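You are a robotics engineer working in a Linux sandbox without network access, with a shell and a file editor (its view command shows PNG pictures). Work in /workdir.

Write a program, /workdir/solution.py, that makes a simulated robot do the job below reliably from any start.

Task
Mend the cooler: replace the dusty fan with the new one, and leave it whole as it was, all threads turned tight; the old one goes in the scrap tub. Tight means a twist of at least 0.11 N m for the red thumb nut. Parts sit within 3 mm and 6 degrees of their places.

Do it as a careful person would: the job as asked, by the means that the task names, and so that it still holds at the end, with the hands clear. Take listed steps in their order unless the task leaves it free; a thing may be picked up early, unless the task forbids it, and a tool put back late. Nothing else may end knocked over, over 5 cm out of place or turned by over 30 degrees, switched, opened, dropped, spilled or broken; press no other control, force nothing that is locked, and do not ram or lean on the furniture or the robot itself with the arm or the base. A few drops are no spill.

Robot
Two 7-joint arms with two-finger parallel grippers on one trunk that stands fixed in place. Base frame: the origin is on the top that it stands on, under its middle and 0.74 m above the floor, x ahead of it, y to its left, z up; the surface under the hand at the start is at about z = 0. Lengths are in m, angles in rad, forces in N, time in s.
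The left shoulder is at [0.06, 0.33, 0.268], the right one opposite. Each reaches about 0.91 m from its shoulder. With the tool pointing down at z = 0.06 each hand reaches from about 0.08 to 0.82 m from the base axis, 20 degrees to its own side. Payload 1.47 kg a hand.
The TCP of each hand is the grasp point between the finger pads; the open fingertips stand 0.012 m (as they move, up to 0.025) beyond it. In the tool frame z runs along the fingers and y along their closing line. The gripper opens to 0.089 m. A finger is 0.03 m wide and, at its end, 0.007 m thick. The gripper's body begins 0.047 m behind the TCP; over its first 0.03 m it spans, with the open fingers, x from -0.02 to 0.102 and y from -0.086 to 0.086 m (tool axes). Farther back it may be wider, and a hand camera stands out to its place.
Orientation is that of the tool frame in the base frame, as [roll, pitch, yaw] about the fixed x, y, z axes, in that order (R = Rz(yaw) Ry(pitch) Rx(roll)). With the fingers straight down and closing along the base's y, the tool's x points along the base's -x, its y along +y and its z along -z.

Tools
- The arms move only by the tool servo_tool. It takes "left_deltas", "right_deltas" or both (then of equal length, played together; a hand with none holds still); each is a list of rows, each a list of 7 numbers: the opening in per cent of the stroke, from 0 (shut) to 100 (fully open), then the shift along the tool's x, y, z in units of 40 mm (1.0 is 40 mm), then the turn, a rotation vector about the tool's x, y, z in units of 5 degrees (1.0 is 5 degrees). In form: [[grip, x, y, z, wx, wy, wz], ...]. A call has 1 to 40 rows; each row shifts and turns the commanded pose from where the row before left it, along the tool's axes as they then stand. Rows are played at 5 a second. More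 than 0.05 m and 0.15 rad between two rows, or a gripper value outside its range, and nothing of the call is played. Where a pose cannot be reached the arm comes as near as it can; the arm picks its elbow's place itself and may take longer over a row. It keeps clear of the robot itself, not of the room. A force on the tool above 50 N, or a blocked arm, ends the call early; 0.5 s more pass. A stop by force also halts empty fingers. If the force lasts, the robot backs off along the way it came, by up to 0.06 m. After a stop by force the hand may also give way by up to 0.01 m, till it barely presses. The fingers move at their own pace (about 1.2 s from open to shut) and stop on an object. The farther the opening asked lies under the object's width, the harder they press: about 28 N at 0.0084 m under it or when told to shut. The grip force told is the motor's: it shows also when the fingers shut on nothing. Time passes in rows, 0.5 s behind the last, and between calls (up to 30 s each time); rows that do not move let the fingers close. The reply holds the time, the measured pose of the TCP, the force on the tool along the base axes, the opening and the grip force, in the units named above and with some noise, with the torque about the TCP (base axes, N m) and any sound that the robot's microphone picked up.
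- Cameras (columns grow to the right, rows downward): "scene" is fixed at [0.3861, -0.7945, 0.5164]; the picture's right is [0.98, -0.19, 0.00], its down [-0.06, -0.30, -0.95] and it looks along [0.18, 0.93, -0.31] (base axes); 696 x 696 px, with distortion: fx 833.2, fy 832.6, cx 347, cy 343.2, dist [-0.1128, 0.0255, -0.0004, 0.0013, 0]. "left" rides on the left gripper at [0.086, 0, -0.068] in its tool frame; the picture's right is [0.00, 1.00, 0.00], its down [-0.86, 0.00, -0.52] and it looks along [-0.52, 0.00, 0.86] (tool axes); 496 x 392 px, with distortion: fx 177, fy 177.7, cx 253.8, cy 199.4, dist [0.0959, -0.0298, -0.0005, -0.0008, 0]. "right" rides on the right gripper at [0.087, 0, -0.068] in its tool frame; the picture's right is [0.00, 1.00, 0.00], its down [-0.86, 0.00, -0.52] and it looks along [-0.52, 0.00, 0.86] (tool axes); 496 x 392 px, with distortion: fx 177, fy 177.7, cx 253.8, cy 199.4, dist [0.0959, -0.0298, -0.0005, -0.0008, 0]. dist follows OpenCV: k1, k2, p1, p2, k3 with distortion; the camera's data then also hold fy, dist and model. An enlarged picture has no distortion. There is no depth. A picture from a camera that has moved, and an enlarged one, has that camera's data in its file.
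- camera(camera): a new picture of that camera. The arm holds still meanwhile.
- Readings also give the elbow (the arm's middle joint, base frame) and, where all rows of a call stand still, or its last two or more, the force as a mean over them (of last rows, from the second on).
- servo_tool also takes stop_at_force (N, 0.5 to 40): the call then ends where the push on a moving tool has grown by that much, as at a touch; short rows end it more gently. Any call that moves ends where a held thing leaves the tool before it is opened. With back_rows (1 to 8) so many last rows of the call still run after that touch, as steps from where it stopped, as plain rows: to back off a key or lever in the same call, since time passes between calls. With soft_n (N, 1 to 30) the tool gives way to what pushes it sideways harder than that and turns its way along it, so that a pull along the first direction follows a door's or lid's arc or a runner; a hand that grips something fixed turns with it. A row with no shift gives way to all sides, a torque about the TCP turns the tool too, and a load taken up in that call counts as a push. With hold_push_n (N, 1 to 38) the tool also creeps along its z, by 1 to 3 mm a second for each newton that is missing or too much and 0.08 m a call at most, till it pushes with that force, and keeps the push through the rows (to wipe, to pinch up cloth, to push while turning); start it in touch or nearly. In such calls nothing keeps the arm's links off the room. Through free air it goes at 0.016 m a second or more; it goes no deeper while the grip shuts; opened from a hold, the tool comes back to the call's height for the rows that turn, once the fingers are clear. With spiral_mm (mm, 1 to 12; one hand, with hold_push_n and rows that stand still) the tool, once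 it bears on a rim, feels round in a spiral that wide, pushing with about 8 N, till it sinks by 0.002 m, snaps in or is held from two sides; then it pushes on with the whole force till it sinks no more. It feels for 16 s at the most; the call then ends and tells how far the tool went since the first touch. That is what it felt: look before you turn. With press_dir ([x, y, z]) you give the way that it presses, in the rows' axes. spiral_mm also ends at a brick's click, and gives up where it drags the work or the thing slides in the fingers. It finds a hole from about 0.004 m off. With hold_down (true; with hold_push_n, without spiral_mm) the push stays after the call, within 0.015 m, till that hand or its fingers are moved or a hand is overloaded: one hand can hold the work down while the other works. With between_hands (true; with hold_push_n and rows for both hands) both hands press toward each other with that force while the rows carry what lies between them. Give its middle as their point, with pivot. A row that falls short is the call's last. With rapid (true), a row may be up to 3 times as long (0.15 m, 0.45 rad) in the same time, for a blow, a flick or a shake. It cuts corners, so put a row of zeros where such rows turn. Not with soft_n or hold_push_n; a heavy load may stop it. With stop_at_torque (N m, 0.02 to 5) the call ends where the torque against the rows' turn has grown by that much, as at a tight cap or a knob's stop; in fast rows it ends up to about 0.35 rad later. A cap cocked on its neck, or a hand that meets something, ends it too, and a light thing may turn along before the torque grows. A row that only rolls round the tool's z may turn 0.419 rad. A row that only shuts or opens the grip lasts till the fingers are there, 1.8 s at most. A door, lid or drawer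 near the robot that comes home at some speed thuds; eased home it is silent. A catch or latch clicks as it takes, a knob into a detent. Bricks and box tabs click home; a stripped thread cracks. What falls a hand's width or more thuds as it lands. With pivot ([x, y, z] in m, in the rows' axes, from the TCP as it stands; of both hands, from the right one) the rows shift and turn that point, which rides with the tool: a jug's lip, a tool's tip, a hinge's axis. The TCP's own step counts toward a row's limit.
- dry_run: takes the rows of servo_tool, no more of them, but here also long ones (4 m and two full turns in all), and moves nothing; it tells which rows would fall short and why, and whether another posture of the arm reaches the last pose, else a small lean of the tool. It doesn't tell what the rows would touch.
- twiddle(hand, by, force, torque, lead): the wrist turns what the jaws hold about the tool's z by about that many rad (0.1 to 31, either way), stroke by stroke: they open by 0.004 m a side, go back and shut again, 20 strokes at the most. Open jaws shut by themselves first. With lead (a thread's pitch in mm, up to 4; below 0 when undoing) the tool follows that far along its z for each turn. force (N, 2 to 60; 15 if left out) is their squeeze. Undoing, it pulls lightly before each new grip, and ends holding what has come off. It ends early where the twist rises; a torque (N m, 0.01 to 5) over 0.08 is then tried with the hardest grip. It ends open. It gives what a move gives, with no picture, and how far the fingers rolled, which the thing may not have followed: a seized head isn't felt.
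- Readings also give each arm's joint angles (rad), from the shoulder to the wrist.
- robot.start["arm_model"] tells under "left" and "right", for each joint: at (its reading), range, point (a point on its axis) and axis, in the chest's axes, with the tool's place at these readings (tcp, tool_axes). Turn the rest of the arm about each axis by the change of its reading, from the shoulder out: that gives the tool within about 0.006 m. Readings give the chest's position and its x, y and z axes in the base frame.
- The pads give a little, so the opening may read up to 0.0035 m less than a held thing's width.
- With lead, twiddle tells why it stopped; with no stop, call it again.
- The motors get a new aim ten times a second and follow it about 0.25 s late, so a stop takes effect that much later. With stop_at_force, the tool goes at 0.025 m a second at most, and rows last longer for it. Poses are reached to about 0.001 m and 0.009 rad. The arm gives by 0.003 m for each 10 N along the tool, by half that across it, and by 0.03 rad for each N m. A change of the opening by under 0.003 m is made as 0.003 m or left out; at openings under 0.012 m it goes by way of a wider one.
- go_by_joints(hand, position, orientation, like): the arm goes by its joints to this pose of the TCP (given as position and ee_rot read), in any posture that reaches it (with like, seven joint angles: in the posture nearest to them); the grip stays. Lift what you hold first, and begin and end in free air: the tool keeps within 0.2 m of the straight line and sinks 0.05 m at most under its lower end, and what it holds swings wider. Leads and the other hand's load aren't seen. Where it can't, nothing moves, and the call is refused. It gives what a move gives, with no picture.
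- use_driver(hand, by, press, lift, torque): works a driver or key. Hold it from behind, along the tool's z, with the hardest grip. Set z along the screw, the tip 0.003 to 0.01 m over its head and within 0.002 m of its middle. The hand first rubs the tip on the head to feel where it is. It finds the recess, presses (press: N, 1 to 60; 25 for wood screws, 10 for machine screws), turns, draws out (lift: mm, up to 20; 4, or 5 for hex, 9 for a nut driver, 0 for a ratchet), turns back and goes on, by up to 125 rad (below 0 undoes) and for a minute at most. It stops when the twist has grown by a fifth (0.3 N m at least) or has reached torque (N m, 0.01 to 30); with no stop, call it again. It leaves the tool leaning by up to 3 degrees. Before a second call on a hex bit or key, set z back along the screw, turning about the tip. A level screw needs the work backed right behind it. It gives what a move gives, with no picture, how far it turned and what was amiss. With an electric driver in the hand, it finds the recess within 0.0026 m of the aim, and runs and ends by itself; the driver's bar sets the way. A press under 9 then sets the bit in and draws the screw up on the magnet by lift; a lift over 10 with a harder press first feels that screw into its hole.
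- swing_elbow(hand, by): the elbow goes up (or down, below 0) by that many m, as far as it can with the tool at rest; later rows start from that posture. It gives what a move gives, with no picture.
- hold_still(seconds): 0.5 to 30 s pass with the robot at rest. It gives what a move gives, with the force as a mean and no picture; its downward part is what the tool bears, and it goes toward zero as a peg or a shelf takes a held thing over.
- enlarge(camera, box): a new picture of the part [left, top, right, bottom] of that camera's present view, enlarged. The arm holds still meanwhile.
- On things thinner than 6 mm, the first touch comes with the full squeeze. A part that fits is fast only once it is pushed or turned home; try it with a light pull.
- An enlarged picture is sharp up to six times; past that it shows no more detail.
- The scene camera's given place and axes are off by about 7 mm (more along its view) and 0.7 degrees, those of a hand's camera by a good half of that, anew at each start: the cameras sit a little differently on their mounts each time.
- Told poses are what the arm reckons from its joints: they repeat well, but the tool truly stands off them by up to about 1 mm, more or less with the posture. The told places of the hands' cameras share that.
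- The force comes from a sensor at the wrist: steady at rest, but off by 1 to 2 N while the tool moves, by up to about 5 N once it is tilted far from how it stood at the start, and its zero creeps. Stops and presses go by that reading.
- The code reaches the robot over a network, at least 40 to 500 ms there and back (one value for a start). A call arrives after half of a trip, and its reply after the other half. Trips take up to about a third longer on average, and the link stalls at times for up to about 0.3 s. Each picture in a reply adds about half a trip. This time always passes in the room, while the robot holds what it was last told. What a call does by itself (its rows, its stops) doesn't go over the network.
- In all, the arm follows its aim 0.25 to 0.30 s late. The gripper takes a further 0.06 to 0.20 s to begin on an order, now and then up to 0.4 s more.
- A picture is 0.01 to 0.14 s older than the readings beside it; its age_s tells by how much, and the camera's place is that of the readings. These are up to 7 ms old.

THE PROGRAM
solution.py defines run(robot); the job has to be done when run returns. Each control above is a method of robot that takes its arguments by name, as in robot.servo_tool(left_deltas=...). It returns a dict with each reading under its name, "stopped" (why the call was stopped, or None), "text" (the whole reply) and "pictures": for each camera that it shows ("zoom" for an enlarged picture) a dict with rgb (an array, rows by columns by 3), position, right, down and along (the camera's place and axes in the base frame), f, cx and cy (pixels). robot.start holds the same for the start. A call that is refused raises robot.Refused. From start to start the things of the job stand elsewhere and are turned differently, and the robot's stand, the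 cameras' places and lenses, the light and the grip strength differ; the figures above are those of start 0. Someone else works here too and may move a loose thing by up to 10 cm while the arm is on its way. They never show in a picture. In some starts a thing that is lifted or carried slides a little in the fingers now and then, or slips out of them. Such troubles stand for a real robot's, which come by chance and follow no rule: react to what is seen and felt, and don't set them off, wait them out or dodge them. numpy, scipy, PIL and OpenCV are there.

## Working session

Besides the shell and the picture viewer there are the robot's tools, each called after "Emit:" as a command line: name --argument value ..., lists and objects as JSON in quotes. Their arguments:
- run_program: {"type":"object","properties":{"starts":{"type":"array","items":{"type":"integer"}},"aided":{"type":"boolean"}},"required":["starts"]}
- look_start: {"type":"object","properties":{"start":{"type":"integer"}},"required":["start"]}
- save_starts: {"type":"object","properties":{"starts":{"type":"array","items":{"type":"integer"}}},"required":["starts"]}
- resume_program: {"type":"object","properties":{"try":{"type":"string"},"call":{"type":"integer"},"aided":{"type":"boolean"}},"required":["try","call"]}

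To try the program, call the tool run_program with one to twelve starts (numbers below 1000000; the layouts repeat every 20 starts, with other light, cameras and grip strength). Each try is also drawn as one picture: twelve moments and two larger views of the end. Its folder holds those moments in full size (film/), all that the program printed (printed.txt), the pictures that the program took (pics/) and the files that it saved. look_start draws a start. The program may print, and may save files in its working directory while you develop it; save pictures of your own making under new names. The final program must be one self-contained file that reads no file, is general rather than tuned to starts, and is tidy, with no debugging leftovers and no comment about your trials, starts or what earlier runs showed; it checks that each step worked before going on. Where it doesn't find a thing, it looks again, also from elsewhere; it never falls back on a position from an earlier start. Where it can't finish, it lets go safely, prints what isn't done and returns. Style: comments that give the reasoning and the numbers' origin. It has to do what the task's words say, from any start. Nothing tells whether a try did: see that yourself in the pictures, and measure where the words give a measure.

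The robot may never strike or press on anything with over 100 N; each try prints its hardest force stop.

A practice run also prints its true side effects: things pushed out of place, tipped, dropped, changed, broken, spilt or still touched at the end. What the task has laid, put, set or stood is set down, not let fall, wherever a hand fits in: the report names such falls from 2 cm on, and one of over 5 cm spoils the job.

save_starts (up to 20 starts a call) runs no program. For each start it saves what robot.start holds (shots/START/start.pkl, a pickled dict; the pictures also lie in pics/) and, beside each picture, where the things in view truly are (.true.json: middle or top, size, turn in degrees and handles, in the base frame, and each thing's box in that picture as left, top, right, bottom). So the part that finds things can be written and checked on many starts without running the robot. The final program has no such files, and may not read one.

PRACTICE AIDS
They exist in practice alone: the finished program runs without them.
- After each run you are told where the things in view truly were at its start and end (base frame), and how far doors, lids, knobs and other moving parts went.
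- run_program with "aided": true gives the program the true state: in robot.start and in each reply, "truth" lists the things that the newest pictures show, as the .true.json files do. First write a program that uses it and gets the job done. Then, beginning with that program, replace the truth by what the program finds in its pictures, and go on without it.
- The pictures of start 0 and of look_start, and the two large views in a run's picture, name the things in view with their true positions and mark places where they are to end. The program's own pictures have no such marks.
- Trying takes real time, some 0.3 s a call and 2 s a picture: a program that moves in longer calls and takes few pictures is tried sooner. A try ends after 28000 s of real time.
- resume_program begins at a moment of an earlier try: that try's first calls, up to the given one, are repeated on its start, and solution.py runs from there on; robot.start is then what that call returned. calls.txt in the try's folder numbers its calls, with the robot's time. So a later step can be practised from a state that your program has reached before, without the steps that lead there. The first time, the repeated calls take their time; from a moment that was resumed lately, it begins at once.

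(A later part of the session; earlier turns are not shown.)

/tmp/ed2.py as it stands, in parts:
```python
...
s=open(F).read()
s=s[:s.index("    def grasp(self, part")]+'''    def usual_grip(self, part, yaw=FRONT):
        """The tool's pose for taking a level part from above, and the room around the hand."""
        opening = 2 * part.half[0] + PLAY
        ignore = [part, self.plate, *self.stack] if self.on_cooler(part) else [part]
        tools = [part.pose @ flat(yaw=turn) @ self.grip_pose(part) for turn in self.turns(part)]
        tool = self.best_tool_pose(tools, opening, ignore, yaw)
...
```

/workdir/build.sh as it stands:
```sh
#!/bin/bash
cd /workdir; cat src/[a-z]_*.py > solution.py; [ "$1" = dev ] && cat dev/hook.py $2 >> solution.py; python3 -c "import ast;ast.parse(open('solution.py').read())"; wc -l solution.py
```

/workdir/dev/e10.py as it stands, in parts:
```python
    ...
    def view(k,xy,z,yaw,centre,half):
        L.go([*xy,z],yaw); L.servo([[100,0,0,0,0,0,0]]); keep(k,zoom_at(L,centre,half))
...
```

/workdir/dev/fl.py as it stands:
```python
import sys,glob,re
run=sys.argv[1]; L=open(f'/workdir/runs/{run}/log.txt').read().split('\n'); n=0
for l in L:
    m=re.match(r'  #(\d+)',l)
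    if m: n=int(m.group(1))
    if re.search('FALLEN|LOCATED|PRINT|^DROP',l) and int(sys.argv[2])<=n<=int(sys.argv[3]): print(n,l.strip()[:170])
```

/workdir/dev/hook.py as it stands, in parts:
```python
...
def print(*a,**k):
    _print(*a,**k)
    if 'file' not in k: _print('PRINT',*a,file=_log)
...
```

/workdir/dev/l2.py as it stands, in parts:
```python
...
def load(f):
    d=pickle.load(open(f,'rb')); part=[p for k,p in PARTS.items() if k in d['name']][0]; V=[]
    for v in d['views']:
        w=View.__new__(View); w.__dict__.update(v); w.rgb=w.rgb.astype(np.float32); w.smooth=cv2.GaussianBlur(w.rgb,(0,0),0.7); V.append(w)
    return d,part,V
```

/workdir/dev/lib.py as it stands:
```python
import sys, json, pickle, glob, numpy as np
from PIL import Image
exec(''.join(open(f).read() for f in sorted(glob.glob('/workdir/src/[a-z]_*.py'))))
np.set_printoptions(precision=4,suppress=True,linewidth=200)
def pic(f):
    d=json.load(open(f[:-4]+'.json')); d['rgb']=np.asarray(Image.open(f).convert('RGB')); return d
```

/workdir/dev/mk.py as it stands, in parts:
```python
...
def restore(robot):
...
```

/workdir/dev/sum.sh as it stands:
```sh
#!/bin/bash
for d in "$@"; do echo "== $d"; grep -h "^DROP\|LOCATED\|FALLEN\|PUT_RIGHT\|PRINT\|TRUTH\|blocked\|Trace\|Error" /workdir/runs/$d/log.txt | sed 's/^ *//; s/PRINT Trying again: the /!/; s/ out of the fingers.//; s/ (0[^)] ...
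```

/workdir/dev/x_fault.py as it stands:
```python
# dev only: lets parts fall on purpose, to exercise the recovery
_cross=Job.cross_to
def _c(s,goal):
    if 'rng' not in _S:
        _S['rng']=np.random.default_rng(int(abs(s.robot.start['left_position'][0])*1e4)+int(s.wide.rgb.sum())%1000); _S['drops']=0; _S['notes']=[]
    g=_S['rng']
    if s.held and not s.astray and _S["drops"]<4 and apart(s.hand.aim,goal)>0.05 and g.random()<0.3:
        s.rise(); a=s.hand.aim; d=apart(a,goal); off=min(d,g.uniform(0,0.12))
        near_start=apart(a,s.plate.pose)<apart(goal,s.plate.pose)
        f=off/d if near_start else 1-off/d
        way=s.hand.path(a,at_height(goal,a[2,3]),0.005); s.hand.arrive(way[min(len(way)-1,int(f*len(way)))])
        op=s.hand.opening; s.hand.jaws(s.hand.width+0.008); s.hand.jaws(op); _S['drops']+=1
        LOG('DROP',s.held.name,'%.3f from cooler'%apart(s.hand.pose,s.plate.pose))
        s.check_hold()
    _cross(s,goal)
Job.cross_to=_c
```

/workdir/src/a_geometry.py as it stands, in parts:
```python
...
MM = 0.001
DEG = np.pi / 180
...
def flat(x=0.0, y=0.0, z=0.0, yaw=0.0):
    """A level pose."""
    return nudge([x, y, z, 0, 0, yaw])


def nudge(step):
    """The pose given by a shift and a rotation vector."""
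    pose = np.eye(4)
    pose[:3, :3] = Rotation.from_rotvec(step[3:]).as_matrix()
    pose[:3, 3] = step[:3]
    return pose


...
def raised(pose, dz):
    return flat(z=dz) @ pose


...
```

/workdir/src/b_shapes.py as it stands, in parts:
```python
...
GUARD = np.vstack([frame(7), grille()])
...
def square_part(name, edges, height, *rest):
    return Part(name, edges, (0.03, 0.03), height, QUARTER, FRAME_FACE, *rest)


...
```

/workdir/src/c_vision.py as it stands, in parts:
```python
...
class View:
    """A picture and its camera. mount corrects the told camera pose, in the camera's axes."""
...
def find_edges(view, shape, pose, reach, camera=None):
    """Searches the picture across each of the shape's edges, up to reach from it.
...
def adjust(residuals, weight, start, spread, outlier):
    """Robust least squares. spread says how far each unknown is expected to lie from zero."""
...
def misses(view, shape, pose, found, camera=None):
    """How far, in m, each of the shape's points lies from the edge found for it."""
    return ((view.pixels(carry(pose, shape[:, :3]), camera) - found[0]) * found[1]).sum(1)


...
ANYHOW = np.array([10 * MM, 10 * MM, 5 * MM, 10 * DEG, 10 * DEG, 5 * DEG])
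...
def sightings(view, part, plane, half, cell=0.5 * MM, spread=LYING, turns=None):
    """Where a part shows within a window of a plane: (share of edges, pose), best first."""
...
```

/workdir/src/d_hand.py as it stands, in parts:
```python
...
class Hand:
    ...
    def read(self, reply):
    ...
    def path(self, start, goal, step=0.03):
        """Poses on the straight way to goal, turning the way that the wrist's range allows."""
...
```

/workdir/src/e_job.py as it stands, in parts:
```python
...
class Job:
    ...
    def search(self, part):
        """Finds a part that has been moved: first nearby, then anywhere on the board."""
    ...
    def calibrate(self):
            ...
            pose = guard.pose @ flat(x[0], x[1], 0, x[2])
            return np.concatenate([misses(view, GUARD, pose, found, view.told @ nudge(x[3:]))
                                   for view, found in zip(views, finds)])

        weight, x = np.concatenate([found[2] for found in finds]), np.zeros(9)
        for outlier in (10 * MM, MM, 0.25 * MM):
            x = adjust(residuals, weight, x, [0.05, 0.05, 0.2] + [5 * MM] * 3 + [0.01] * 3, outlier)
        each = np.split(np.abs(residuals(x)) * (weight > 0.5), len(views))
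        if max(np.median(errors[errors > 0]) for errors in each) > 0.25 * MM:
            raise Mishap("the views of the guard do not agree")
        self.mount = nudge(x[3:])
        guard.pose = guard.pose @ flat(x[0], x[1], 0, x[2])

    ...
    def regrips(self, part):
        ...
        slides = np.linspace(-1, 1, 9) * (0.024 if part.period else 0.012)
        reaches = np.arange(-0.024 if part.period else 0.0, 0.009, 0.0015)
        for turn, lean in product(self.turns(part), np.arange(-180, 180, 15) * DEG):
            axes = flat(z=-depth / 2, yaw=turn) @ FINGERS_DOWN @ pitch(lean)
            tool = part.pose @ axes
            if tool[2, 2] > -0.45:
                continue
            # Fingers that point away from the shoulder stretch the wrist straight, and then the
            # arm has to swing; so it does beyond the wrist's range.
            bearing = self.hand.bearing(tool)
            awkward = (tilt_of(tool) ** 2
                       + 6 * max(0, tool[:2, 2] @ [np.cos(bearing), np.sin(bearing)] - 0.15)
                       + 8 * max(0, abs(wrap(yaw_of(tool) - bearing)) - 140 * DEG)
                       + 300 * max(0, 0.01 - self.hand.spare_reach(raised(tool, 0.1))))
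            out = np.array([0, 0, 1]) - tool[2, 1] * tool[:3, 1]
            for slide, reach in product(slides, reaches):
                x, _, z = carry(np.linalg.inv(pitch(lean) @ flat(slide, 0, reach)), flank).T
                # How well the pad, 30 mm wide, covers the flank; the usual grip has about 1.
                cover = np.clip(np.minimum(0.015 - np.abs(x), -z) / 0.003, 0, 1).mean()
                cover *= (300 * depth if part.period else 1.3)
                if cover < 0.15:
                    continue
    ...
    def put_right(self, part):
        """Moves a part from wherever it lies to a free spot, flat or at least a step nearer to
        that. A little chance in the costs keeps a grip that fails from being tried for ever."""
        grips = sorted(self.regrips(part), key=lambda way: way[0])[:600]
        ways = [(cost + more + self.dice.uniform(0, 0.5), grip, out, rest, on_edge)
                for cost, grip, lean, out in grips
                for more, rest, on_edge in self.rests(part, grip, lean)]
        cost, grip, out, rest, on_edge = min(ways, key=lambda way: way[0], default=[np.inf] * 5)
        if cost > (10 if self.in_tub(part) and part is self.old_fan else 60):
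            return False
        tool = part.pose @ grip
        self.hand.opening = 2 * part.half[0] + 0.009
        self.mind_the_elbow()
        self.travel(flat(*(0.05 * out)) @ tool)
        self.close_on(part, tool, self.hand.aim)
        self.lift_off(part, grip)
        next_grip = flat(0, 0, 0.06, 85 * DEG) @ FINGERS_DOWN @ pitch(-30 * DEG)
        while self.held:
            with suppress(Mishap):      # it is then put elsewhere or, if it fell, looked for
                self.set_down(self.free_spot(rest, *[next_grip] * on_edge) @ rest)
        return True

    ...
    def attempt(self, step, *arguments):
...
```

```bash
cd /workdir; cat > dev/cal.py <<'E'
exec(open('/workdir/dev/lib.py').read())
guard=square_part("finger guard", GUARD, 0.007, is_white, 0.087, 0.005)
for ns in ((12,15,17,20,22),(30,33,35,38,40)):
  for gx in ((0.5156,0.3449,47.7),(0.517,0.3435,46.0)):
    guard.pose=flat(gx[0],gx[1],0.094,gx[2]*DEG); views=[];finds=[]
    for n in ns:
        views.append(View(pic('/workdir/runs/035_start18/pics/%03d_zoom.png'%n)))
        seen=[s for dz in (-0.005,0,0.005) for s in sightings(views[-1],guard,raised(guard.pose,dz),0.02,spread=ANYHOW,turns=np.arange(-3,4,1.5)*DEG)]
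        finds.append(find_edges(views[-1],GUARD,max(seen,key=lambda s:s[0])[1],0.5*MM))
    def residuals(x):
        pose=guard.pose@flat(x[0],x[1],0,x[2])
        return np.concatenate([misses(view,GUARD,pose,found,view.told@nudge(x[3:])) for view,found in zip(views,finds)])
    weight,x=np.concatenate([f[2] for f in finds]),np.zeros(9)
    for outlier in (10*MM,MM,0.25*MM):
        x=adjust(residuals,weight,x,[0.05,0.05,0.2]+[5*MM]*3+[0.01]*3,outlier)
    each=np.split(np.abs(residuals(x))*(weight>0.5),5)
    print([round(np.median(e[e>0])*1e3,3) for e in each],(x*[1e3,1e3,57,1e3,1e3,1e3,57,57,57]).round(2))
E
python3 dev/cal.py; grep -n "#1[1-9] \|#2[0-2] " runs/035_start18/log.txt | grep servo | cut -c1-140
```

```text
[np.float64(0.283), np.float64(0.085), np.float64(0.181), np.float64(0.071), np.float64(0.078)] [-2.26  3.31 -0.21  1.49  2.21  2.29 -0.07  0.09  0.34]
[np.float64(0.277), np.float64(0.084), np.float64(0.184), np.float64(0.071), np.float64(0.079)] [-2.33  5.22  1.48  1.48  2.21  2.29 -0.07  0.1   0.34]
[np.float64(0.278), np.float64(0.057), np.float64(0.08), np.float64(0.038), np.float64(0.068)] [-2.21  3.66  0.11  1.6   2.32  2.53 -0.08  0.12  0.06]
[np.float64(0.276), np.float64(0.058), np.float64(0.082), np.float64(0.038), np.float64(0.068)] [-2.29  5.57  1.79  1.6   2.32  2.53 -0.08  0.12  0.06]
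24:  #11 t22 servo n6  p=[0.4655, 0.3901, 0.2202] r=[179.9  -0.1 -41.9] F=[0.0, -0.2, -0.1] Mz=0.0 w=0.0888 g=0.1 J=[-16   7   2  61 -52] 
30:  #13 t23 servo n4  p=[0.4653, 0.39, 0.15] r=[179.8  -0.1 -42. ] F=[0.2, -0.1, 0.0] Mz=0.0 w=0.0888 g=0.2 J=[-16   7   1  49 -51] 
36:  #15 t27 servo n14  p=[0.5157, 0.3442, 0.15] r=[ 179.9   -0.1 -132.1] F=[-0.2, 0.1, 0.1] Mz=0.01 w=0.0888 g=0.0 J=[ -11    9   -1   50 -
42:  #17 t31 servo n14  p=[0.5158, 0.3447, 0.1496] r=[179.9   0.  -42.1] F=[-0.1, -0.1, -0.2] Mz=0.0 w=0.0888 g=0.1 J=[ -8   6   0  50 -44] 
48:  #19 t35 servo n14  p=[0.5158, 0.3443, 0.1501] r=[179.9   0.1  47.9] F=[0.0, -0.1, -0.3] Mz=0.0 w=0.0888 g=0.0 J=[-5  3  0 50 46] 
56:  #21 t39 servo n14  p=[0.5564, 0.3032, 0.2993] r=[179.9   0.1 -43.6] F=[-0.1, -0.2, 0.0] Mz=0.0 w=0.0888 g=0.0 J=[ -3   7   0  76 -40] 
```

```bash
cd /workdir; python3 - <<'E'
import sys; sys.path.insert(0,'dev'); from ed import *
sub('src/e_job.py',('''        if max(np.median(errors[errors > 0]) for errors in each) > 0.25 * MM:
''','''        # The arm's own errors leave up to 0.3 mm; a cooler that was moved meanwhile leaves more.
        if max(np.median(errors[errors > 0]) for errors in each) > 0.5 * MM:
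'''))
E
./build.sh dev dev/x_fault.py
```

```text
1825 solution.py
```

Emit:
run_program --starts '[16,18,1,2,3,5]' --aided true

```text
start 16: the program ran to its end; ended at 1578 s after 550 calls; force stops 0; side effects: none; picture: runs/036_start16/film.png
truly, at the start (base frame, m): dummy load middle [0.587, 0.288, 0.053], turned 52.0 degrees; new fan middle [0.361, 0.279, 0.021], turned 134.0 degrees; blue dust filter middle [0.584, 0.29, 0.082], turned 52.0 degrees; white finger guard middle [0.584, 0.29, 0.09], turned 52.0 degrees; red thumb nut middle [0.589, 0.255, 0.1], turned 52.0 degrees; red thumb nut middle [0.58, 0.325, 0.1], turned 52.0 degrees; dusty fan middle [0.584, 0.29, 0.066], turned 52.0 degrees; scrap tub top [0.687, 0.42, 0.012], turned 45.0 degrees; cooler leaflet middle [0.387, 0.598, 0.133], turned 34.0 degrees; cooler project board middle [0.527, 0.29, 0.004], turned 45.0 degrees; scrap tub middle [0.687, 0.42, 0.022], turned 45.0 degrees
truly, at the end (base frame, m): dummy load middle [0.586, 0.288, 0.053], turned 52.0 degrees; new fan middle [0.583, 0.29, 0.065], turned 142.0 degrees; blue dust filter middle [0.584, 0.29, 0.082], turned 52.0 degrees; white finger guard middle [0.583, 0.289, 0.09], turned 52.0 degrees; red thumb nut middle [0.587, 0.255, 0.1], turned 114.0 degrees; red thumb nut middle [0.579, 0.325, 0.1], turned -98.0 degrees; dusty fan middle [0.692, 0.426, 0.025], turned 42.0 degrees; cooler project board middle [0.527, 0.29, 0.004], turned 45.0 degrees; scrap tub middle [0.691, 0.426, 0.022], turned 42.0 degrees; cooler leaflet middle [0.387, 0.598, 0.133], turned 34.0 degrees
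Trying again: the first thumb nut slipped out of the fingers.
Trying again: the first thumb nut slipped out of the fingers.
Trying again: the dusty fan slipped out of the fingers.
Trying again: the new fan slipped out of the fingers.
Trying again: the second thumb nut slipped out of the fingers.
The cooler is mended.
sim time 1578.3 calls 550 cpu 191

start 18: the program ran to its end; ended at 1548 s after 520 calls; force stops 0; side effects: load fan old was dropped, not set down; picture: runs/036_start18/film.png
truly, at the start (base frame, m): dummy load middle [0.514, 0.344, 0.053], turned 48.0 degrees; new fan middle [0.512, 0.149, 0.021], turned -89.0 degrees; blue dust filter middle [0.511, 0.346, 0.082], turned 48.0 degrees; white finger guard middle [0.511, 0.346, 0.09], turned 48.0 degrees; red thumb nut middle [0.513, 0.31, 0.1], turned 48.0 degrees; red thumb nut middle [0.51, 0.381, 0.1], turned 48.0 degrees; dusty fan middle [0.511, 0.346, 0.066], turned 48.0 degrees; scrap tub top [0.706, 0.439, 0.012], turned 46.0 degrees; cooler leaflet middle [0.336, 0.559, 0.133], turned 44.0 degrees; cooler project board middle [0.55, 0.304, 0.004], turned 46.0 degrees; scrap tub middle [0.706, 0.439, 0.022], turned 46.0 degrees
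truly, at the end (base frame, m): dummy load middle [0.513, 0.343, 0.053], turned 49.0 degrees; new fan middle [0.51, 0.345, 0.065], turned -131.0 degrees; blue dust filter middle [0.51, 0.345, 0.082], turned 49.0 degrees; white finger guard middle [0.51, 0.345, 0.09], turned 49.0 degrees; red thumb nut middle [0.513, 0.31, 0.1], turned 97.0 degrees; red thumb nut middle [0.508, 0.38, 0.1], turned -97.0 degrees; dusty fan middle [0.707, 0.439, 0.025], turned 47.0 degrees; scrap tub top [0.706, 0.439, 0.012], turned 46.0 degrees; cooler leaflet middle [0.336, 0.559, 0.133], turned 44.0 degrees; cooler project board middle [0.55, 0.304, 0.004], turned 46.0 degrees; scrap tub middle [0.706, 0.439, 0.022], turned 46.0 degrees
Trying again: the second thumb nut slipped out of the fingers.
Trying again: the finger guard slipped out of the fingers.
Trying again: the dusty fan slipped out of the fingers.
Trying again: the new fan slipped out of the fingers.
Trying again: the dust filter slipped out of the fingers.
The cooler is mended.
sim time 1548.2 calls 520 cpu 238

start 1: the program ran to its end; ended at 1998 s after 694 calls; force stops 0; side effects: none; picture: runs/036_start1/film.png
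truly, at the start (base frame, m): dummy load middle [0.563, 0.277, 0.053], turned 62.0 degrees; new fan middle [0.408, 0.062, 0.021], turned 118.0 degrees; blue dust filter middle [0.561, 0.278, 0.082], turned 62.0 degrees; white finger guard middle [0.561, 0.278, 0.09], turned 62.0 degrees; red thumb nut middle [0.571, 0.244, 0.1], turned 62.0 degrees; red thumb nut middle [0.55, 0.312, 0.1], turned 62.0 degrees; dusty fan middle [0.561, 0.278, 0.066], turned 62.0 degrees; scrap tub top [0.701, 0.413, 0.012], turned 46.0 degrees; cooler leaflet middle [0.336, 0.545, 0.133], turned 57.0 degrees; cooler project board middle [0.543, 0.281, 0.004], turned 46.0 degrees; scrap tub middle [0.701, 0.413, 0.022], turned 46.0 degrees
truly, at the end (base frame, m): dummy load middle [0.563, 0.277, 0.053], turned 62.0 degrees; new fan middle [0.561, 0.278, 0.065], turned 152.0 degrees; blue dust filter middle [0.561, 0.278, 0.082], turned -118.0 degrees; white finger guard middle [0.561, 0.278, 0.09], turned 62.0 degrees; red thumb nut middle [0.571, 0.244, 0.1], turned -177.0 degrees; red thumb nut middle [0.55, 0.312, 0.1], turned -57.0 degrees; dusty fan middle [0.705, 0.411, 0.025], turned -46.0 degrees; scrap tub top [0.704, 0.411, 0.012], turned 44.0 degrees; cooler project board middle [0.543, 0.281, 0.004], turned 46.0 degrees; scrap tub middle [0.704, 0.411, 0.022], turned 44.0 degrees; cooler leaflet middle [0.307, 0.583, 0.133], turned 68.0 degrees
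Trying again: the first thumb nut slipped out of the fingers.
Trying again: the fingers met something beside the first thumb nut.
Trying again: the fingers met something beside the first thumb nut.
Trying again: the jaws did not close on the first thumb nut.
Trying again: the second thumb nut slipped out of the fingers.
Trying again: the dust filter slipped out of the fingers.
Trying again: the dusty fan slipped out of the fingers.
The cooler is mended.
sim time 1997.4 calls 694 cpu 256

start 2: the program ran to its end; ended at 1658 s after 542 calls; force stops 0; side effects: none; picture: runs/036_start2/film.png
truly, at the start (base frame, m): dummy load middle [0.52, 0.274, 0.053], turned 53.0 degrees; new fan middle [0.44, 0.09, 0.021], turned -172.0 degrees; blue dust filter middle [0.517, 0.276, 0.082], turned 53.0 degrees; white finger guard middle [0.517, 0.276, 0.09], turned 53.0 degrees; red thumb nut middle [0.522, 0.241, 0.1], turned 53.0 degrees; red thumb nut middle [0.513, 0.311, 0.1], turned 53.0 degrees; dusty fan middle [0.517, 0.276, 0.066], turned 53.0 degrees; scrap tub top [0.705, 0.418, 0.012], turned 44.0 degrees; cooler leaflet middle [0.328, 0.517, 0.133], turned 50.0 degrees; cooler project board middle [0.544, 0.289, 0.004], turned 44.0 degrees
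truly, at the end (base frame, m): dummy load middle [0.518, 0.273, 0.053], turned 53.0 degrees; new fan middle [0.515, 0.275, 0.065], turned 53.0 degrees; blue dust filter middle [0.516, 0.275, 0.082], turned 53.0 degrees; white finger guard middle [0.515, 0.276, 0.09], turned 53.0 degrees; red thumb nut middle [0.52, 0.24, 0.1], turned 132.0 degrees; red thumb nut middle [0.511, 0.31, 0.1], turned 159.0 degrees; dusty fan middle [0.706, 0.417, 0.025], turned 44.0 degrees; scrap tub top [0.705, 0.418, 0.012], turned 44.0 degrees; cooler project board middle [0.544, 0.289, 0.004], turned 44.0 degrees; cooler leaflet middle [0.328, 0.517, 0.133], turned 50.0 degrees; scrap tub middle [0.705, 0.418, 0.022], turned 44.0 degrees
Trying again: the second thumb nut slipped out of the fingers.
Trying again: the second thumb nut slipped out of the fingers.
Trying again: the new fan lies too near to something else.
Trying again: the new fan slipped out of the fingers.
Trying again: the second thumb nut slipped out of the fingers.
The cooler is mended.
sim time 1658.0 calls 542 cpu 282

start 3: the program ran to its end; ended at 1293 s after 426 calls; force stops 0; side effects: none; picture: runs/036_start3/film.png
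truly, at the start (base frame, m): dummy load middle [0.593, 0.208, 0.053], turned 51.0 degrees; new fan middle [0.447, 0.235, 0.021], turned -141.0 degrees; blue dust filter middle [0.591, 0.21, 0.082], turned 51.0 degrees; white finger guard middle [0.591, 0.21, 0.09], turned 51.0 degrees; red thumb nut middle [0.595, 0.174, 0.1], turned 51.0 degrees; red thumb nut middle [0.587, 0.245, 0.1], turned 51.0 degrees; dusty fan middle [0.591, 0.21, 0.066], turned 51.0 degrees; scrap tub top [0.547, 0.418, 0.012], turned -50.0 degrees; cooler leaflet middle [0.4, 0.567, 0.133], turned 42.0 degrees; scrap tub middle [0.547, 0.418, 0.022], turned -50.0 degrees; cooler project board middle [0.552, 0.297, 0.004], turned 47.0 degrees
truly, at the end (base frame, m): dummy load middle [0.591, 0.208, 0.053], turned 52.0 degrees; new fan middle [0.589, 0.21, 0.065], turned -128.0 degrees; blue dust filter middle [0.59, 0.211, 0.082], turned 52.0 degrees; white finger guard middle [0.589, 0.21, 0.09], turned 52.0 degrees; red thumb nut middle [0.593, 0.175, 0.1], turned 82.0 degrees; red thumb nut middle [0.585, 0.245, 0.1], turned 136.0 degrees; dusty fan middle [0.548, 0.417, 0.025], turned 130.0 degrees; scrap tub top [0.547, 0.418, 0.012], turned -50.0 degrees; cooler project board middle [0.552, 0.297, 0.004], turned 47.0 degrees; scrap tub middle [0.547, 0.418, 0.022], turned -50.0 degrees; cooler leaflet middle [0.4, 0.567, 0.133], turned 42.0 degrees
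Trying again: the first thumb nut slipped out of the fingers.
Trying again: the new fan slipped out of the fingers.
Trying again: the second thumb nut slipped out of the fingers.
The cooler is mended.
sim time 1292.6 calls 426 cpu 145

start 5: the program ran to its end; ended at 1737 s after 609 calls; force stops 0; side effects: none; picture: runs/036_start5/film.png
truly, at the start (base frame, m): dummy load middle [0.564, 0.308, 0.053], turned 48.0 degrees; new fan middle [0.399, 0.211, 0.021], turned -91.0 degrees; blue dust filter middle [0.562, 0.31, 0.082], turned 48.0 degrees; white finger guard middle [0.562, 0.31, 0.09], turned 48.0 degrees; red thumb nut middle [0.564, 0.275, 0.1], turned 48.0 degrees; red thumb nut middle [0.56, 0.346, 0.1], turned 48.0 degrees; dusty fan middle [0.562, 0.31, 0.066], turned 48.0 degrees; scrap tub top [0.707, 0.446, 0.012], turned 45.0 degrees; cooler leaflet middle [0.352, 0.571, 0.133], turned 39.0 degrees; cooler project board middle [0.548, 0.315, 0.004], turned 45.0 degrees; scrap tub middle [0.707, 0.446, 0.022], turned 45.0 degrees
truly, at the end (base frame, m): dummy load middle [0.56, 0.309, 0.053], turned 50.0 degrees; new fan middle [0.557, 0.311, 0.065], turned -131.0 degrees; blue dust filter middle [0.558, 0.31, 0.082], turned 50.0 degrees; white finger guard middle [0.558, 0.31, 0.09], turned -40.0 degrees; red thumb nut middle [0.56, 0.276, 0.1], turned 11.0 degrees; red thumb nut middle [0.554, 0.346, 0.1], turned 174.0 degrees; dusty fan middle [0.707, 0.446, 0.025], turned 45.0 degrees; scrap tub top [0.707, 0.446, 0.012], turned 45.0 degrees; cooler project board middle [0.548, 0.315, 0.004], turned 45.0 degrees; cooler leaflet middle [0.352, 0.571, 0.133], turned 39.0 degrees; scrap tub middle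 [0.707, 0.446, 0.022], turned 45.0 degrees
Trying again: the first thumb nut slipped out of the fingers.
Trying again: the second thumb nut slipped out of the fingers.
Trying again: the second thumb nut slipped out of the fingers.
Trying again: the finger guard slipped out of the fingers.
Trying again: the finger guard slipped out of the fingers.
Trying again: the dusty fan slipped out of the fingers.
The cooler is mended.
sim time 1736.8 calls 609 cpu 277
```

```bash
cd /workdir; dev/sum.sh 036_start1 | head -8; grep -n "" runs/036_start1/log.txt | sed -n '/^[0-9]*:DROP first/,/jaws did not/p' | grep "servo.*stop_at\|LOCATED\|PUT_R\|stopped\|PRINT" | cut -c1-230; ls runs/036_start1/fallen* | head -0; ls runs/036_start1 | grep fallen | sed 's/fallen//;s/.pkl//' | sort -n | head -12 | tr '\n' ' '
```

```text
== 036_start1

DROP first thumb nut 0.040 | 
!first thumb nut slipped | F 6 0.45 | F 6 0.69 | L up 1.00 ERR [ 0.5 0.7 -3.7] yaw 0.0 tilt 180 | PR | F 6 0.81 | F 6 0.71 | L up -1.00 ERR [ 0.5 0.5 -0. ] yaw 0.0 tilt 180 | PR | F 6 0.62 | F 6 0.72 | L up 0.01 ERR [-0.1 0.3 -0.2] yaw 0.0 tilt 90 | PR | #143 t464 servo n11 {'stop_at_force': 6} p=[0.6984, 0.312, 0.0762] r=[-170.3 -57.8 -102.7] F=[-0.6, 0.4, -0.3] | 
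!fingers met something beside the first thumb nut. | F 6 0.55 | F 6 0.71 | L up 0.03 ERR [ 0. 0.4 -0.5] yaw 0.0 tilt 90 | PR | #177 t545 servo n11 {'stop_at_force': 6} p=[0.6975, 0.305, 0.0605] r=[-179.3 -57.7 -95.7] F=[-0.7, 0.2, -1.5]  | 
!fingers met something beside the first thumb nut. | F 6 0.63 | F 6 0.69 | L up 0.00 ERR [-0. 0.3 -0.2] yaw 0.0 tilt 90 | PR | 
!jaws did not close on the first thumb nut. | F 6 0.76 | F 6 0.74 | L up -1.00 ERR [ 0.2 0.4 -0. ] yaw 0.0 tilt 180 | PR | F 6 0.92 | F 6 0.93 | L up 1.00 ERR [ 0.1 0. -0.2] yaw 0.0 tilt 0 | 
DROP second thumb nut 0.080 | 
94:PRINT Trying again: the first thumb nut slipped out of the fingers.
138:   LOCATED first thumb nut (0.5304 0.2356 0.0583 y-2.9 t1.1) up 1.00 ERR [ 0.5  0.7 -3.7] yaw 0.0 tilt 180 [([0.53, 0.235, 0.056], 180), ([0.551, 0.312, 0.1], 0)]
139:PUT_RIGHT first thumb nut
145:  #65 t263 servo n2 {'stop_at_force': 6} p=[0.527, 0.2298, 0.1298] r=[ 179.9    1.1 -122.8] F=[0.2, 0.1, -0.2] Mz=0.0 w=0.0275 g=0.1 J=[   6    7   -3   47 -108] 
147:  #66 t266 servo n11 {'stop_at_force': 6} p=[0.5272, 0.2297, 0.0794] r=[ 179.9    1.1 -122.8] F=[0.4, 0.0, -0.1] Mz=0.0 w=0.0275 g=0.1 J=[   6    6   -4   40 -107] 
151:  #68 t270 servo n11 {'stop_at_force': 10} p=[0.5272, 0.23, 0.135] r=[ 179.9    1.1 -122.8] F=[0.2, 0.0, -0.1] Mz=-0.01 w=0.0187 g=25.2 J=[   6    7   -3   48 -108] 
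158:  #71 t278 servo n10 {'stop_at_force': 6} p=[0.4238, 0.2824, 0.05] r=[-180.     0.   -95.1] F=[0.3, 0.0, -0.2] Mz=0.0 w=0.0187 g=25.1 J=[  3   5   0  29 -87] 
160:  #72 t281 servo n17 {'stop_at_force': 2.5} p=[0.4236, 0.2825, 0.0379] r=[-180.     0.1  -95.1] F=[0.4, -0.3, 0.1] Mz=0.0 w=0.0187 g=25.5 J=[  3   5  -1  26 -87] stopped in row 15 (left hand): the force on the tool changed by 
206:   LOCATED first thumb nut (0.4244 0.2886 0.0080 y-180.0 t1.1) up -1.00 ERR [ 0.5  0.5 -0. ] yaw 0.0 tilt 180 [([0.424, 0.288, 0.014], 180), ([0.551, 0.312, 0.1], 0)]
207:PUT_RIGHT first thumb nut
212:  #102 t356 servo n6 {'stop_at_force': 6} p=[0.4252, 0.2716, 0.0849] r=[-178.6  -61.    88.5] F=[0.3, -0.5, -0.6] Mz=0.08 w=0.0275 g=0.2 J=[ 20  17 -50  86 157] 
214:  #103 t359 servo n11 {'stop_at_force': 6} p=[0.4246, 0.2719, 0.034] r=[-178.6  -61.    88.5] F=[0.4, -0.5, -0.5] Mz=0.09 w=0.0275 g=0.1 J=[ 21  15 -52  83 162] 
218:  #105 t364 servo n19 {'stop_at_force': 10} p=[0.4236, 0.2714, 0.1275] r=[-178.5  -61.    88.9] F=[0.4, -0.6, -0.8] Mz=0.09 w=0.0187 g=23.3 J=[ 21  17 -48  89 153] 
231:  #111 t382 servo n11 {'stop_at_force': 6} p=[0.6939, 0.268, 0.0454] r=[179.9  30.1 -95. ] F=[0.3, -0.1, -0.2] Mz=0.04 w=0.0187 g=23.7 J=[ 16  -1 -33  63 -63] 
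233:  #112 t385 servo n16 {'stop_at_force': 2.5} p=[0.6939, 0.2677, 0.0373] r=[179.9  30.1 -95. ] F=[0.4, -0.2, 0.2] Mz=0.04 w=0.0187 g=24.4 J=[ 16  -1 -33  63 -62] stopped in row 11 (left hand): the force on the tool changed by a
279:   LOCATED first thumb nut (0.6954 0.2923 0.0178 y0.1 t89.7) up 0.01 ERR [-0.1  0.3 -0.2] yaw 0.0 tilt 90 [([0.695, 0.286, 0.018], 90), ([0.551, 0.312, 0.1], 0)]
280:PUT_RIGHT first thumb nut
285:  #142 t460 servo n6 {'stop_at_force': 6} p=[0.6912, 0.3056, 0.0885] r=[-171.5  -59.4 -101.9] F=[-0.5, 0.2, -0.2] Mz=0.06 w=0.0275 g=0.0 J=[ -38   38   24   74 -121] 
287:  #143 t464 servo n11 {'stop_at_force': 6} p=[0.6984, 0.312, 0.0762] r=[-170.3  -57.8 -102.7] F=[-0.6, 0.4, -0.3] Mz=0.06 w=0.0275 g=0.1 J=[ -37   37   23   74 -122] stopped in row 10 (left hand): the arm was blocked (forearm 
288:PRINT Trying again: the fingers met something beside the first thumb nut.
340:   LOCATED first thumb nut (0.6955 0.2924 0.0177 y87.3 t88.4) up 0.03 ERR [ 0.   0.4 -0.5] yaw 0.0 tilt 90 [([0.695, 0.286, 0.018], 90), ([0.551, 0.312, 0.1], 0)]
341:PUT_RIGHT first thumb nut
346:  #176 t542 servo n6 {'stop_at_force': 6} p=[0.6961, 0.3047, 0.0878] r=[-179.9  -57.9  -95. ] F=[-0.4, 0.3, -0.1] Mz=0.05 w=0.0275 g=0.1 J=[ -35   36   22   78 -115] 
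348:  #177 t545 servo n11 {'stop_at_force': 6} p=[0.6975, 0.305, 0.0605] r=[-179.3  -57.7  -95.7] F=[-0.7, 0.2, -1.5] Mz=0.04 w=0.0275 g=0.1 J=[ -34   36   21   77 -117] stopped in row 9 (left hand): the arm was blocked (forearm o
349:PRINT Trying again: the fingers met something beside the first thumb nut.
403:   LOCATED first thumb nut (0.6954 0.2923 0.0178 y172.4 t89.8) up 0.00 ERR [-0.   0.3 -0.2] yaw 0.0 tilt 90 [([0.695, 0.286, 0.018], 90), ([0.551, 0.312, 0.1], 0)]
404:PUT_RIGHT first thumb nut
409:  #211 t625 servo n6 {'stop_at_force': 6} p=[0.7018, 0.3058, 0.0877] r=[171.7 -59.4 -87.5] F=[-0.3, 0.3, -0.1] Mz=0.04 w=0.0275 g=0.1 J=[ -32   36   22   84 -110] 
411:  #212 t628 servo n11 {'stop_at_force': 6} p=[0.699, 0.3061, 0.0415] r=[172.2 -59.2 -87.9] F=[-0.2, 0.4, -0.2] Mz=0.02 w=0.0275 g=0.1 J=[ -32   35   21   82 -113] 
413:  #213 t629 servo n1  p=[0.6985, 0.3067, 0.0415] r=[171.9 -59.3 -87.7] F=[-0.3, 0.4, -0.3] Mz=0.03 w=0.0095 g=0.0 J=[ -32   35   21   82 -113] stopped in row 1 (left hand): the held thing left the tool; the commanded pose is n
414:PRINT Trying again: the jaws did not close on the first thumb nut.
49 61 87 99 127 139 161 173 196 208 231 243 
```

```bash
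cd /workdir; sed -n '287p;348p' runs/036_start1/log.txt | cut -c130-500; grep -h "blocked" runs/03*/log.txt | sed 's/.*stop_at_force...//' | cut -c1-250 | head -20; python3 -c "
import pickle,numpy as np
S=pickle.load(open('runs/036_start1/state37.pkl','rb')) if 0 else None"; ls runs/036_start1/ | grep state | head -3; python3 dev/fl.py 036_start1 400 700
```

```text
5 g=0.1 J=[ -37   37   23   74 -122] stopped in row 10 (left hand): the arm was blocked (forearm on something outside); the commanded pose is now the measured one
5 g=0.1 J=[ -34   36   21   77 -117] stopped in row 9 (left hand): the arm was blocked (forearm on something outside); the commanded pose is now the measured one
  #135 t496 servo n21  p=[0.3551, 0.3356, 0.1971] r=[-179.5   -5.8    5.8] F=[-0.2, -0.3, 0.0] Mz=0.0 w=0.0888 g=0.0 J=[ 21 -20 -18  58  20] stopped in row 14 (left hand): the arm was blocked (forearm on something outside); the commanded pose is now 
  #136 t502 servo n25  p=[0.3159, 0.2447, 0.1837] r=[ 180.    14.8 -142.3] F=[-0.8, 0.1, 0.5] Mz=-0.03 w=0.0888 g=0.1 J=[ 60 -28 -39  68 -86] stopped in row 25 (left hand): the arm was blocked (upper arm on something outside); the commanded pose is n
  #160 t420 servo n20  p=[0.2736, 0.2188, 0.2338] r=[-179.5    1.1  -32.7] F=[-0.2, 0.2, 0.1] Mz=0.0 w=0.0885 g=0.1 J=[32 -3 -3 75 -2] stopped in row 19 (left hand): the arm was blocked (forearm on something outside); the commanded pose is now the me
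  #171 t442 servo n20  p=[0.2659, 0.2427, 0.1949] r=[-179.9   11.7   52.5] F=[0.0, 0.1, 0.2] Mz=0.01 w=0.0885 g=0.1 J=[17 -4  8 72 64] stopped in row 5 (left hand): the arm was blocked (forearm on something outside); the commanded pose is now the mea
  #261 t806 servo n20  p=[0.2806, 0.2222, 0.2375] r=[-179.7    0.4  -40.1] F=[0.9, -0.7, 0.0] Mz=-0.01 w=0.0888 g=0.0 J=[ 30  -3  -3  74 -11] stopped in row 20 (left hand): the arm was blocked (forearm on something outside); the commanded pose is now
  #227 t620 servo n21  p=[0.3697, 0.2499, 0.2114] r=[-179.8  -12.5  -23.8] F=[-0.1, -0.2, -0.3] Mz=0.01 w=0.0888 g=0.1 J=[ 37 -23 -18  52   5] stopped in row 19 (left hand): the arm was blocked (forearm on something outside); the commanded pose is no
6} p=[0.6984, 0.312, 0.0762] r=[-170.3  -57.8 -102.7] F=[-0.6, 0.4, -0.3] Mz=0.06 w=0.0275 g=0.1 J=[ -37   37   23   74 -122] stopped in row 10 (left hand): the arm was blocked (forearm on something outside); the commanded pose is now the measured on
6} p=[0.6975, 0.305, 0.0605] r=[-179.3  -57.7  -95.7] F=[-0.7, 0.2, -1.5] Mz=0.04 w=0.0275 g=0.1 J=[ -34   36   21   77 -117] stopped in row 9 (left hand): the arm was blocked (forearm on something outside); the commanded pose is now the measured one
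state0.pkl
state22.pkl
state297.pkl
406 FALLEN 6 (0.5360 0.1697 0.0197 y-40.3 t5.5) share 0.86
406 LOCATED dust filter (0.5360 0.1697 0.0197 y-40.3 t5.5) up 1.00 ERR [ 0.2  1.1 -0.7] yaw -0.3 tilt 5 [([0.536, 0.169, 0.016], 5)]
432 FALLEN 6 (0.4843 0.1442 0.0167 y85.2 t0.1) share 0.87
444 FALLEN 6 (0.4842 0.1442 0.0168 y85.2 t0.2) share 0.93
444 LOCATED dust filter (0.4842 0.1442 0.0168 y85.2 t0.2) up 1.00 ERR [ 0.2  0.2 -0.7] yaw 0.2 tilt 0 [([0.484, 0.144, 0.013], 0)]
473 DROP dusty fan 0.198 from cooler
473 PRINT Trying again: the dusty fan slipped out of the fingers.
485 FALLEN 6 (0.5922 0.5230 0.0332 y80.1 t0.4) share 0.73
497 FALLEN 6 (0.5921 0.5228 0.0326 y80.2 t0.0) share 0.73
497 LOCATED dusty fan (0.5921 0.5228 0.0326 y80.2 t0.0) up 1.00 ERR [ 0.1  0.8 -0.9] yaw 0.2 tilt 180 [([0.592, 0.522, 0.021], 180)]
524 FALLEN 6 (0.2970 0.1616 0.0329 y84.8 t0.1) share 0.70
536 FALLEN 6 (0.2970 0.1617 0.0331 y84.8 t0.0) share 0.72
536 LOCATED dusty fan (0.2970 0.1617 0.0331 y84.8 t0.0) up 1.00 ERR [ 1.   0.7 -0.4] yaw -0.2 tilt 180 [([0.296, 0.161, 0.021], 180)]
693 PRINT The cooler is mended.
```

```bash
cd /workdir; python3 - <<'E'
import re,glob,numpy as np
for f in sorted(glob.glob('runs/03[4-6]*/log.txt')):
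    last=None
    for l in open(f):
        m=re.search(r'#(\d+) .*stop_at_force\': (?:6|2.5).* p=\[(.*?)\] r=\[(.*?)\].* g=([\d.]+) J=\[(.*?)\](.*)',l)
        if not m: continue
        r=np.array(m[3].split(),float); p=np.array(m[2].split(','),float)
        if abs(r[1])>22 and (last is None or int(m[1])-last>2):
            last=int(m[1]); wy=np.sin(np.radians(r[1]))*np.sin(np.radians(r[2]))
            print(f[5:-8],m[1],p.round(2),'pitch %d yaw %d wrist_y %.2f'%(r[1],r[2],wy),'held' if float(m[4])>5 else '',m[5],'BLK' if 'blocked' in m[6] else '')
E
cat dev/mk.py
```

```text
034_start10 119 [0.57 0.29 0.09] pitch 31 yaw -37 wrist_y -0.32    9   3 -15  86 -21 
034_start12 70 [0.37 0.22 0.05] pitch 30 yaw -95 wrist_y -0.50 held  38  -4 -34  50 -34 
034_start12 175 [0.54 0.45 0.08] pitch -60 yaw 119 wrist_y -0.76   17 -14 -37  88 140 
034_start12 183 [0.35 0.19 0.05] pitch 30 yaw -94 wrist_y -0.50 held  24  15 -34  52 -30 
034_start12 221 [0.35 0.25 0.04] pitch -62 yaw 85 wrist_y -0.89 held  20  26 -51  86 171 
034_start13 154 [0.63 0.37 0.09] pitch -60 yaw 112 wrist_y -0.80   34 -39 -14  94 122 
034_start13 162 [0.39 0.11 0.04] pitch 30 yaw -94 wrist_y -0.50 held  44   0 -28  58 -31 
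034_start13 201 [0.36 0.15 0.04] pitch -63 yaw 84 wrist_y -0.89 held  28  29 -47  97 171 
034_start14 89 [0.55 0.21 0.05] pitch -45 yaw 85 wrist_y -0.71 held  29   0 -43  70 141 
034_start9 72 [0.36 0.15 0.04] pitch -60 yaw 84 wrist_y -0.86 held  19  37 -50  97 173 
034_start9 107 [0.37 0.19 0.09] pitch -43 yaw -92 wrist_y 0.69    62  -61   53   59 -135 
034_start9 115 [0.37 0.22 0.04] pitch 33 yaw -94 wrist_y -0.54 held  38  -2 -36  53 -31 
035_start0 172 [0.36 0.15 0.04] pitch -62 yaw 84 wrist_y -0.89 held  29  28 -47  96 171 
035_start15 92 [0.43 0.14 0.08] pitch -60 yaw 112 wrist_y -0.81   35   8 -26 108 163 
035_start15 100 [0.58 0.18 0.05] pitch 30 yaw -94 wrist_y -0.50 held  21   6 -36  62 -47 
035_start15 138 [0.56 0.19 0.04] pitch -62 yaw 84 wrist_y -0.89 held  51 -19 -37  80 139 
035_start15 213 [0.58 0.24 0.05] pitch 30 yaw -95 wrist_y -0.50 held  26  -7 -32  54 -53 
035_start16 111 [0.43 0.5  0.08] pitch 35 yaw 33 wrist_y 0.32  -24  -3   5  83   4 
035_start16 119 [0.46 0.22 0.04] pitch -48 yaw 84 wrist_y -0.74 held   9  28 -54  77 157 
035_start16 153 [0.46 0.22 0.08] pitch -60 yaw 94 wrist_y -0.87   21  18 -46  95 157 
035_start16 264 [0.48 0.27 0.09] pitch 29 yaw 117 wrist_y 0.43   30 -28  57  31  70 
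035_start16 273 [0.44 0.2  0.04] pitch -59 yaw 85 wrist_y -0.86 held  47  -5 -42  79 155 
035_start16 380 [0.45 0.23 0.09] pitch -60 yaw 100 wrist_y -0.86   18  20 -43  99 159 
035_start16 388 [0.48 0.18 0.04] pitch 30 yaw -94 wrist_y -0.50 held  14  17 -40  59 -36 
035_start16 425 [0.5  0.17 0.04] pitch -63 yaw 84 wrist_y -0.89 held  46  -5 -43  87 149 
035_start16 549 [0.52 0.21 0.09] pitch -29 yaw 52 wrist_y -0.40   40 -16 -44  39 112 
035_start18 718 [0.41 0.25 0.08] pitch -61 yaw 114 wrist_y -0.80    7  30 -39 102 171 
035_start18 726 [0.38 0.19 0.09] pitch 30 yaw -95 wrist_y -0.50   24  13 -30  59 -37 
035_start19 303 [0.63 0.31 0.1 ] pitch 30 yaw -104 wrist_y -0.49   12   0 -39  52 -67 
035_start19 312 [0.31 0.19 0.04] pitch -59 yaw 85 wrist_y -0.86 held  22  34 -45  89 175 
035_start19 469 [0.52 0.21 0.09] pitch -28 yaw 84 wrist_y -0.47   28  -4 -30  58 129 
035_start19 504 [0.54 0.21 0.09] pitch 27 yaw -87 wrist_y -0.47   20   5 -30  63 -45 
036_start1 102 [0.43 0.27 0.08] pitch -61 yaw 88 wrist_y -0.87   20  17 -50  86 157 
036_start1 111 [0.69 0.27 0.05] pitch 30 yaw -95 wrist_y -0.50 held  16  -1 -33  63 -63 
036_start1 142 [0.69 0.31 0.09] pitch -59 yaw -101 wrist_y 0.84   -38   38   24   74 -121 
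036_start1 176 [0.7  0.3  0.09] pitch -57 yaw -95 wrist_y 0.84   -35   36   22   78 -115 
036_start1 211 [0.7  0.31 0.09] pitch -59 yaw -87 wrist_y 0.86   -32   36   22   84 -110 
036_start1 246 [0.71 0.22 0.08] pitch -59 yaw 55 wrist_y -0.71   55 -42 -38  45 114 
036_start1 254 [0.34 0.12 0.04] pitch 30 yaw -94 wrist_y -0.50 held  30  18 -31  58 -24 
036_start16 226 [0.42 0.03 0.04] pitch -30 yaw 85 wrist_y -0.50 held  44   6 -26  66 151 
036_start16 418 [0.57 0.39 0.09] pitch 29 yaw 126 wrist_y 0.39    3 -18  54  41  71 
036_start16 426 [0.45 0.26 0.04] pitch -60 yaw 85 wrist_y -0.86 held  39  -3 -49  75 155 
036_start16 468 [0.44 0.29 0.04] pitch -63 yaw 85 wrist_y -0.89 held   7  28 -63  88 164 
036_start18 83 [0.62 0.31 0.08] pitch -61 yaw 111 wrist_y -0.82   32 -26 -23 102 129 
036_start18 124 [0.61 0.28 0.05] pitch 33 yaw -94 wrist_y -0.54 held  14   3 -41  59 -52 
036_start2 348 [0.67 0.27 0.05] pitch -30 yaw 85 wrist_y -0.50 held  34 -25 -14  54 109 
036_start5 162 [0.49 0.19 0.08] pitch -61 yaw 95 wrist_y -0.87   47 -11 -33  92 146 
import sys,base64,pickle,subprocess
run,n,script=sys.argv[1:4]
st=pickle.load(open(f'/workdir/runs/{run}/state{n}.pkl','rb')); st['arm_model']=pickle.load(open('/workdir/shots/3/start.pkl','rb'))['arm_model']
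open('/workdir/dev/_x.py','w').write('''
import base64
_ST=_pk.loads(base64.b64decode(%r))
def restore(robot):
    _S['n']=%d
    robot.start=dict(robot.hold_still(seconds=0.5)); robot.start['pictures']=robot.camera(camera='left')['pictures']; robot.start['arm_model']=_ST['arm_model']; robot.start.setdefault('chest position',[0,0,0.2681])
    job=Job(robot); by={p.name:p for p in job.parts+[job.plate]}
    for k,v in _ST['poses'].items(): by[k].pose=v
    job.stack=[by[k] for k in _ST['stack']]; job.screwed={by[k]:v for k,v in _ST['screwed'].items()}
    for k in ('mount','board','board_tint','bare_cells','camera'): setattr(job,k,_ST[k])
    job.hand.aim=_ST['aim']; job.hand.opening=_ST['opening']
    return job
'''%(base64.b64encode(pickle.dumps(st)),int(n))+open(script).read())
subprocess.run(['/workdir/build.sh','dev','dev/_x.py'])
```

```bash
cd /workdir; python3 - <<'E'
import sys; sys.path.insert(0,'dev'); from ed import *
sub('src/e_job.py',('''            # arm has to swing; so it does beyond the wrist's range.
''','''            # arm has to swing; so it does beyond the wrist's range. A wrist that leans far to
            # the left brings the forearm down on the leaflet.
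'''),('''                       + 300 * max(0, 0.01''','''                       + 80 * max(0, -tool[1, 2] - 0.55)
                       + 300 * max(0, 0.01'''),
("next_grip = flat(0, 0, 0.06, 85 * DEG)","next_grip = flat(0, 0, 0.04, 85 * DEG)"))
E
grep -n "" runs/036_start1/log.txt | sed -n '233,246p' | cut -c1-120; sed -n '108,118p' runs/036_start1/calls.txt | cut -c1-100; ls dev/*.py | tr '\n' ' '; ls runs/036_start1 | grep state | tr '\n' ' '
```

```text
233:  #112 t385 servo n16 {'stop_at_force': 2.5} p=[0.6939, 0.2677, 0.0373] r=[179.9  30.1 -95. ] F=[0.4, -0.2, 0.2] Mz=
234:  #113 t386 servo n1  p=[0.6938, 0.2678, 0.0371] r=[179.9  30.1 -95. ] F=[0.4, -0.3, -0.2] Mz=0.04 w=0.0285 g=0.0 J=
235:      off [ 0.1  0.3 -0.1] [-0.1 -0.1 -0. ]
236:  #114 t388 servo n7  p=[0.6928, 0.2671, 0.1418] r=[-179.9   30.   -95. ] F=[0.3, -0.2, -0.5] Mz=0.03 w=0.0285 g=0.0
237:      off [-0.9 -0.4  0.5] [ 0.1 -0.  -0. ]
238:LOCATE first thumb nut
239:  #115 t390 servo n6  p=[0.6931, 0.2669, 0.2127] r=[-179.7   -0.1  -95.1] F=[0.2, -0.2, 0.0] Mz=-0.01 w=0.0887 g=0.0
240:      off [-0.6 -0.6  0.3] [0.3 0.1 0.1]
241:  #116 t393 servo n10  p=[0.7021, 0.288, 0.2124] r=[179.9 -15.2 -44.7] F=[-0.2, 0.2, 0.0] Mz=-0.01 w=0.0887 g=0.0 J=
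242:      off [-1.   0.2  0. ] [-0.   0.2 -0.3]
243:  #117 enlarge {'camera': 'left', 'box': [166, 109, 351, 271]}
244:  #118 t398 servo n19  p=[0.6174, 0.2403, 0.1849] r=[-179.9   15.  -145. ] F=[0.1, -0.2, -0.2] Mz=0.01 w=0.0887 g=0.
245:      off [-1.3 -0.1  0.5] [ 0.1 -0.   0. ]
246:  #119 enlarge {'camera': 'left', 'box': [146, 116, 374, 244]}
108 374.4 s servo_tool
109 376.3 s servo_tool
110 377.4 s servo_tool
111 382.2 s servo_tool
112 385.2 s servo_tool
113 386.4 s servo_tool
114 388.5 s servo_tool
115 390.4 s servo_tool
116 393.2 s servo_tool
117 393.5 s enlarge
118 398.1 s servo_tool
dev/_x.py dev/base.py dev/cal.py dev/d0.py dev/d1.py dev/e1.py dev/e10.py dev/e2.py dev/e3.py dev/e4.py dev/e5.py dev/e6.py dev/e7.py dev/e8.py dev/e9.py dev/ed.py dev/fl.py dev/hook.py dev/l1.py dev/l2.py dev/l3.py dev/l4.py dev/l5.py dev/lib.py dev/m1.py dev/mk.py dev/show.py dev/sv.py dev/t1.py dev/t2.py dev/t3.py dev/t4.py dev/t5.py dev/t6.py dev/v0.py dev/vis.py dev/x1.py dev/x2.py dev/x_a.py dev/x_drop.py dev/x_fault.py dev/x_flip.py dev/x_leaf.py dev/x_post.py dev/x_under.py dev/x_views.py state0.pkl state22.pkl state297.pkl state352.pkl state369.pkl state458.pkl state554.pkl state578.pkl state596.pkl state6.pkl state614.pkl state637.pkl state661.pkl state671.pkl state691.pkl 
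```

```bash
cd /workdir; cat > dev/x_r.py <<'E'
def _run(robot):
    job=restore(robot); h=job.hand; h.aim=h.pose; h.opening=h.width
    n=job.nuts[0]; job.screwed.pop(n); n.pose=flat(0.695,0.29,0.02); job.astray=n
    job.attempt(lambda:None)
E
python3 dev/mk.py 036_start1 22 dev/x_r.py
```

```text
1827 solution.py
```

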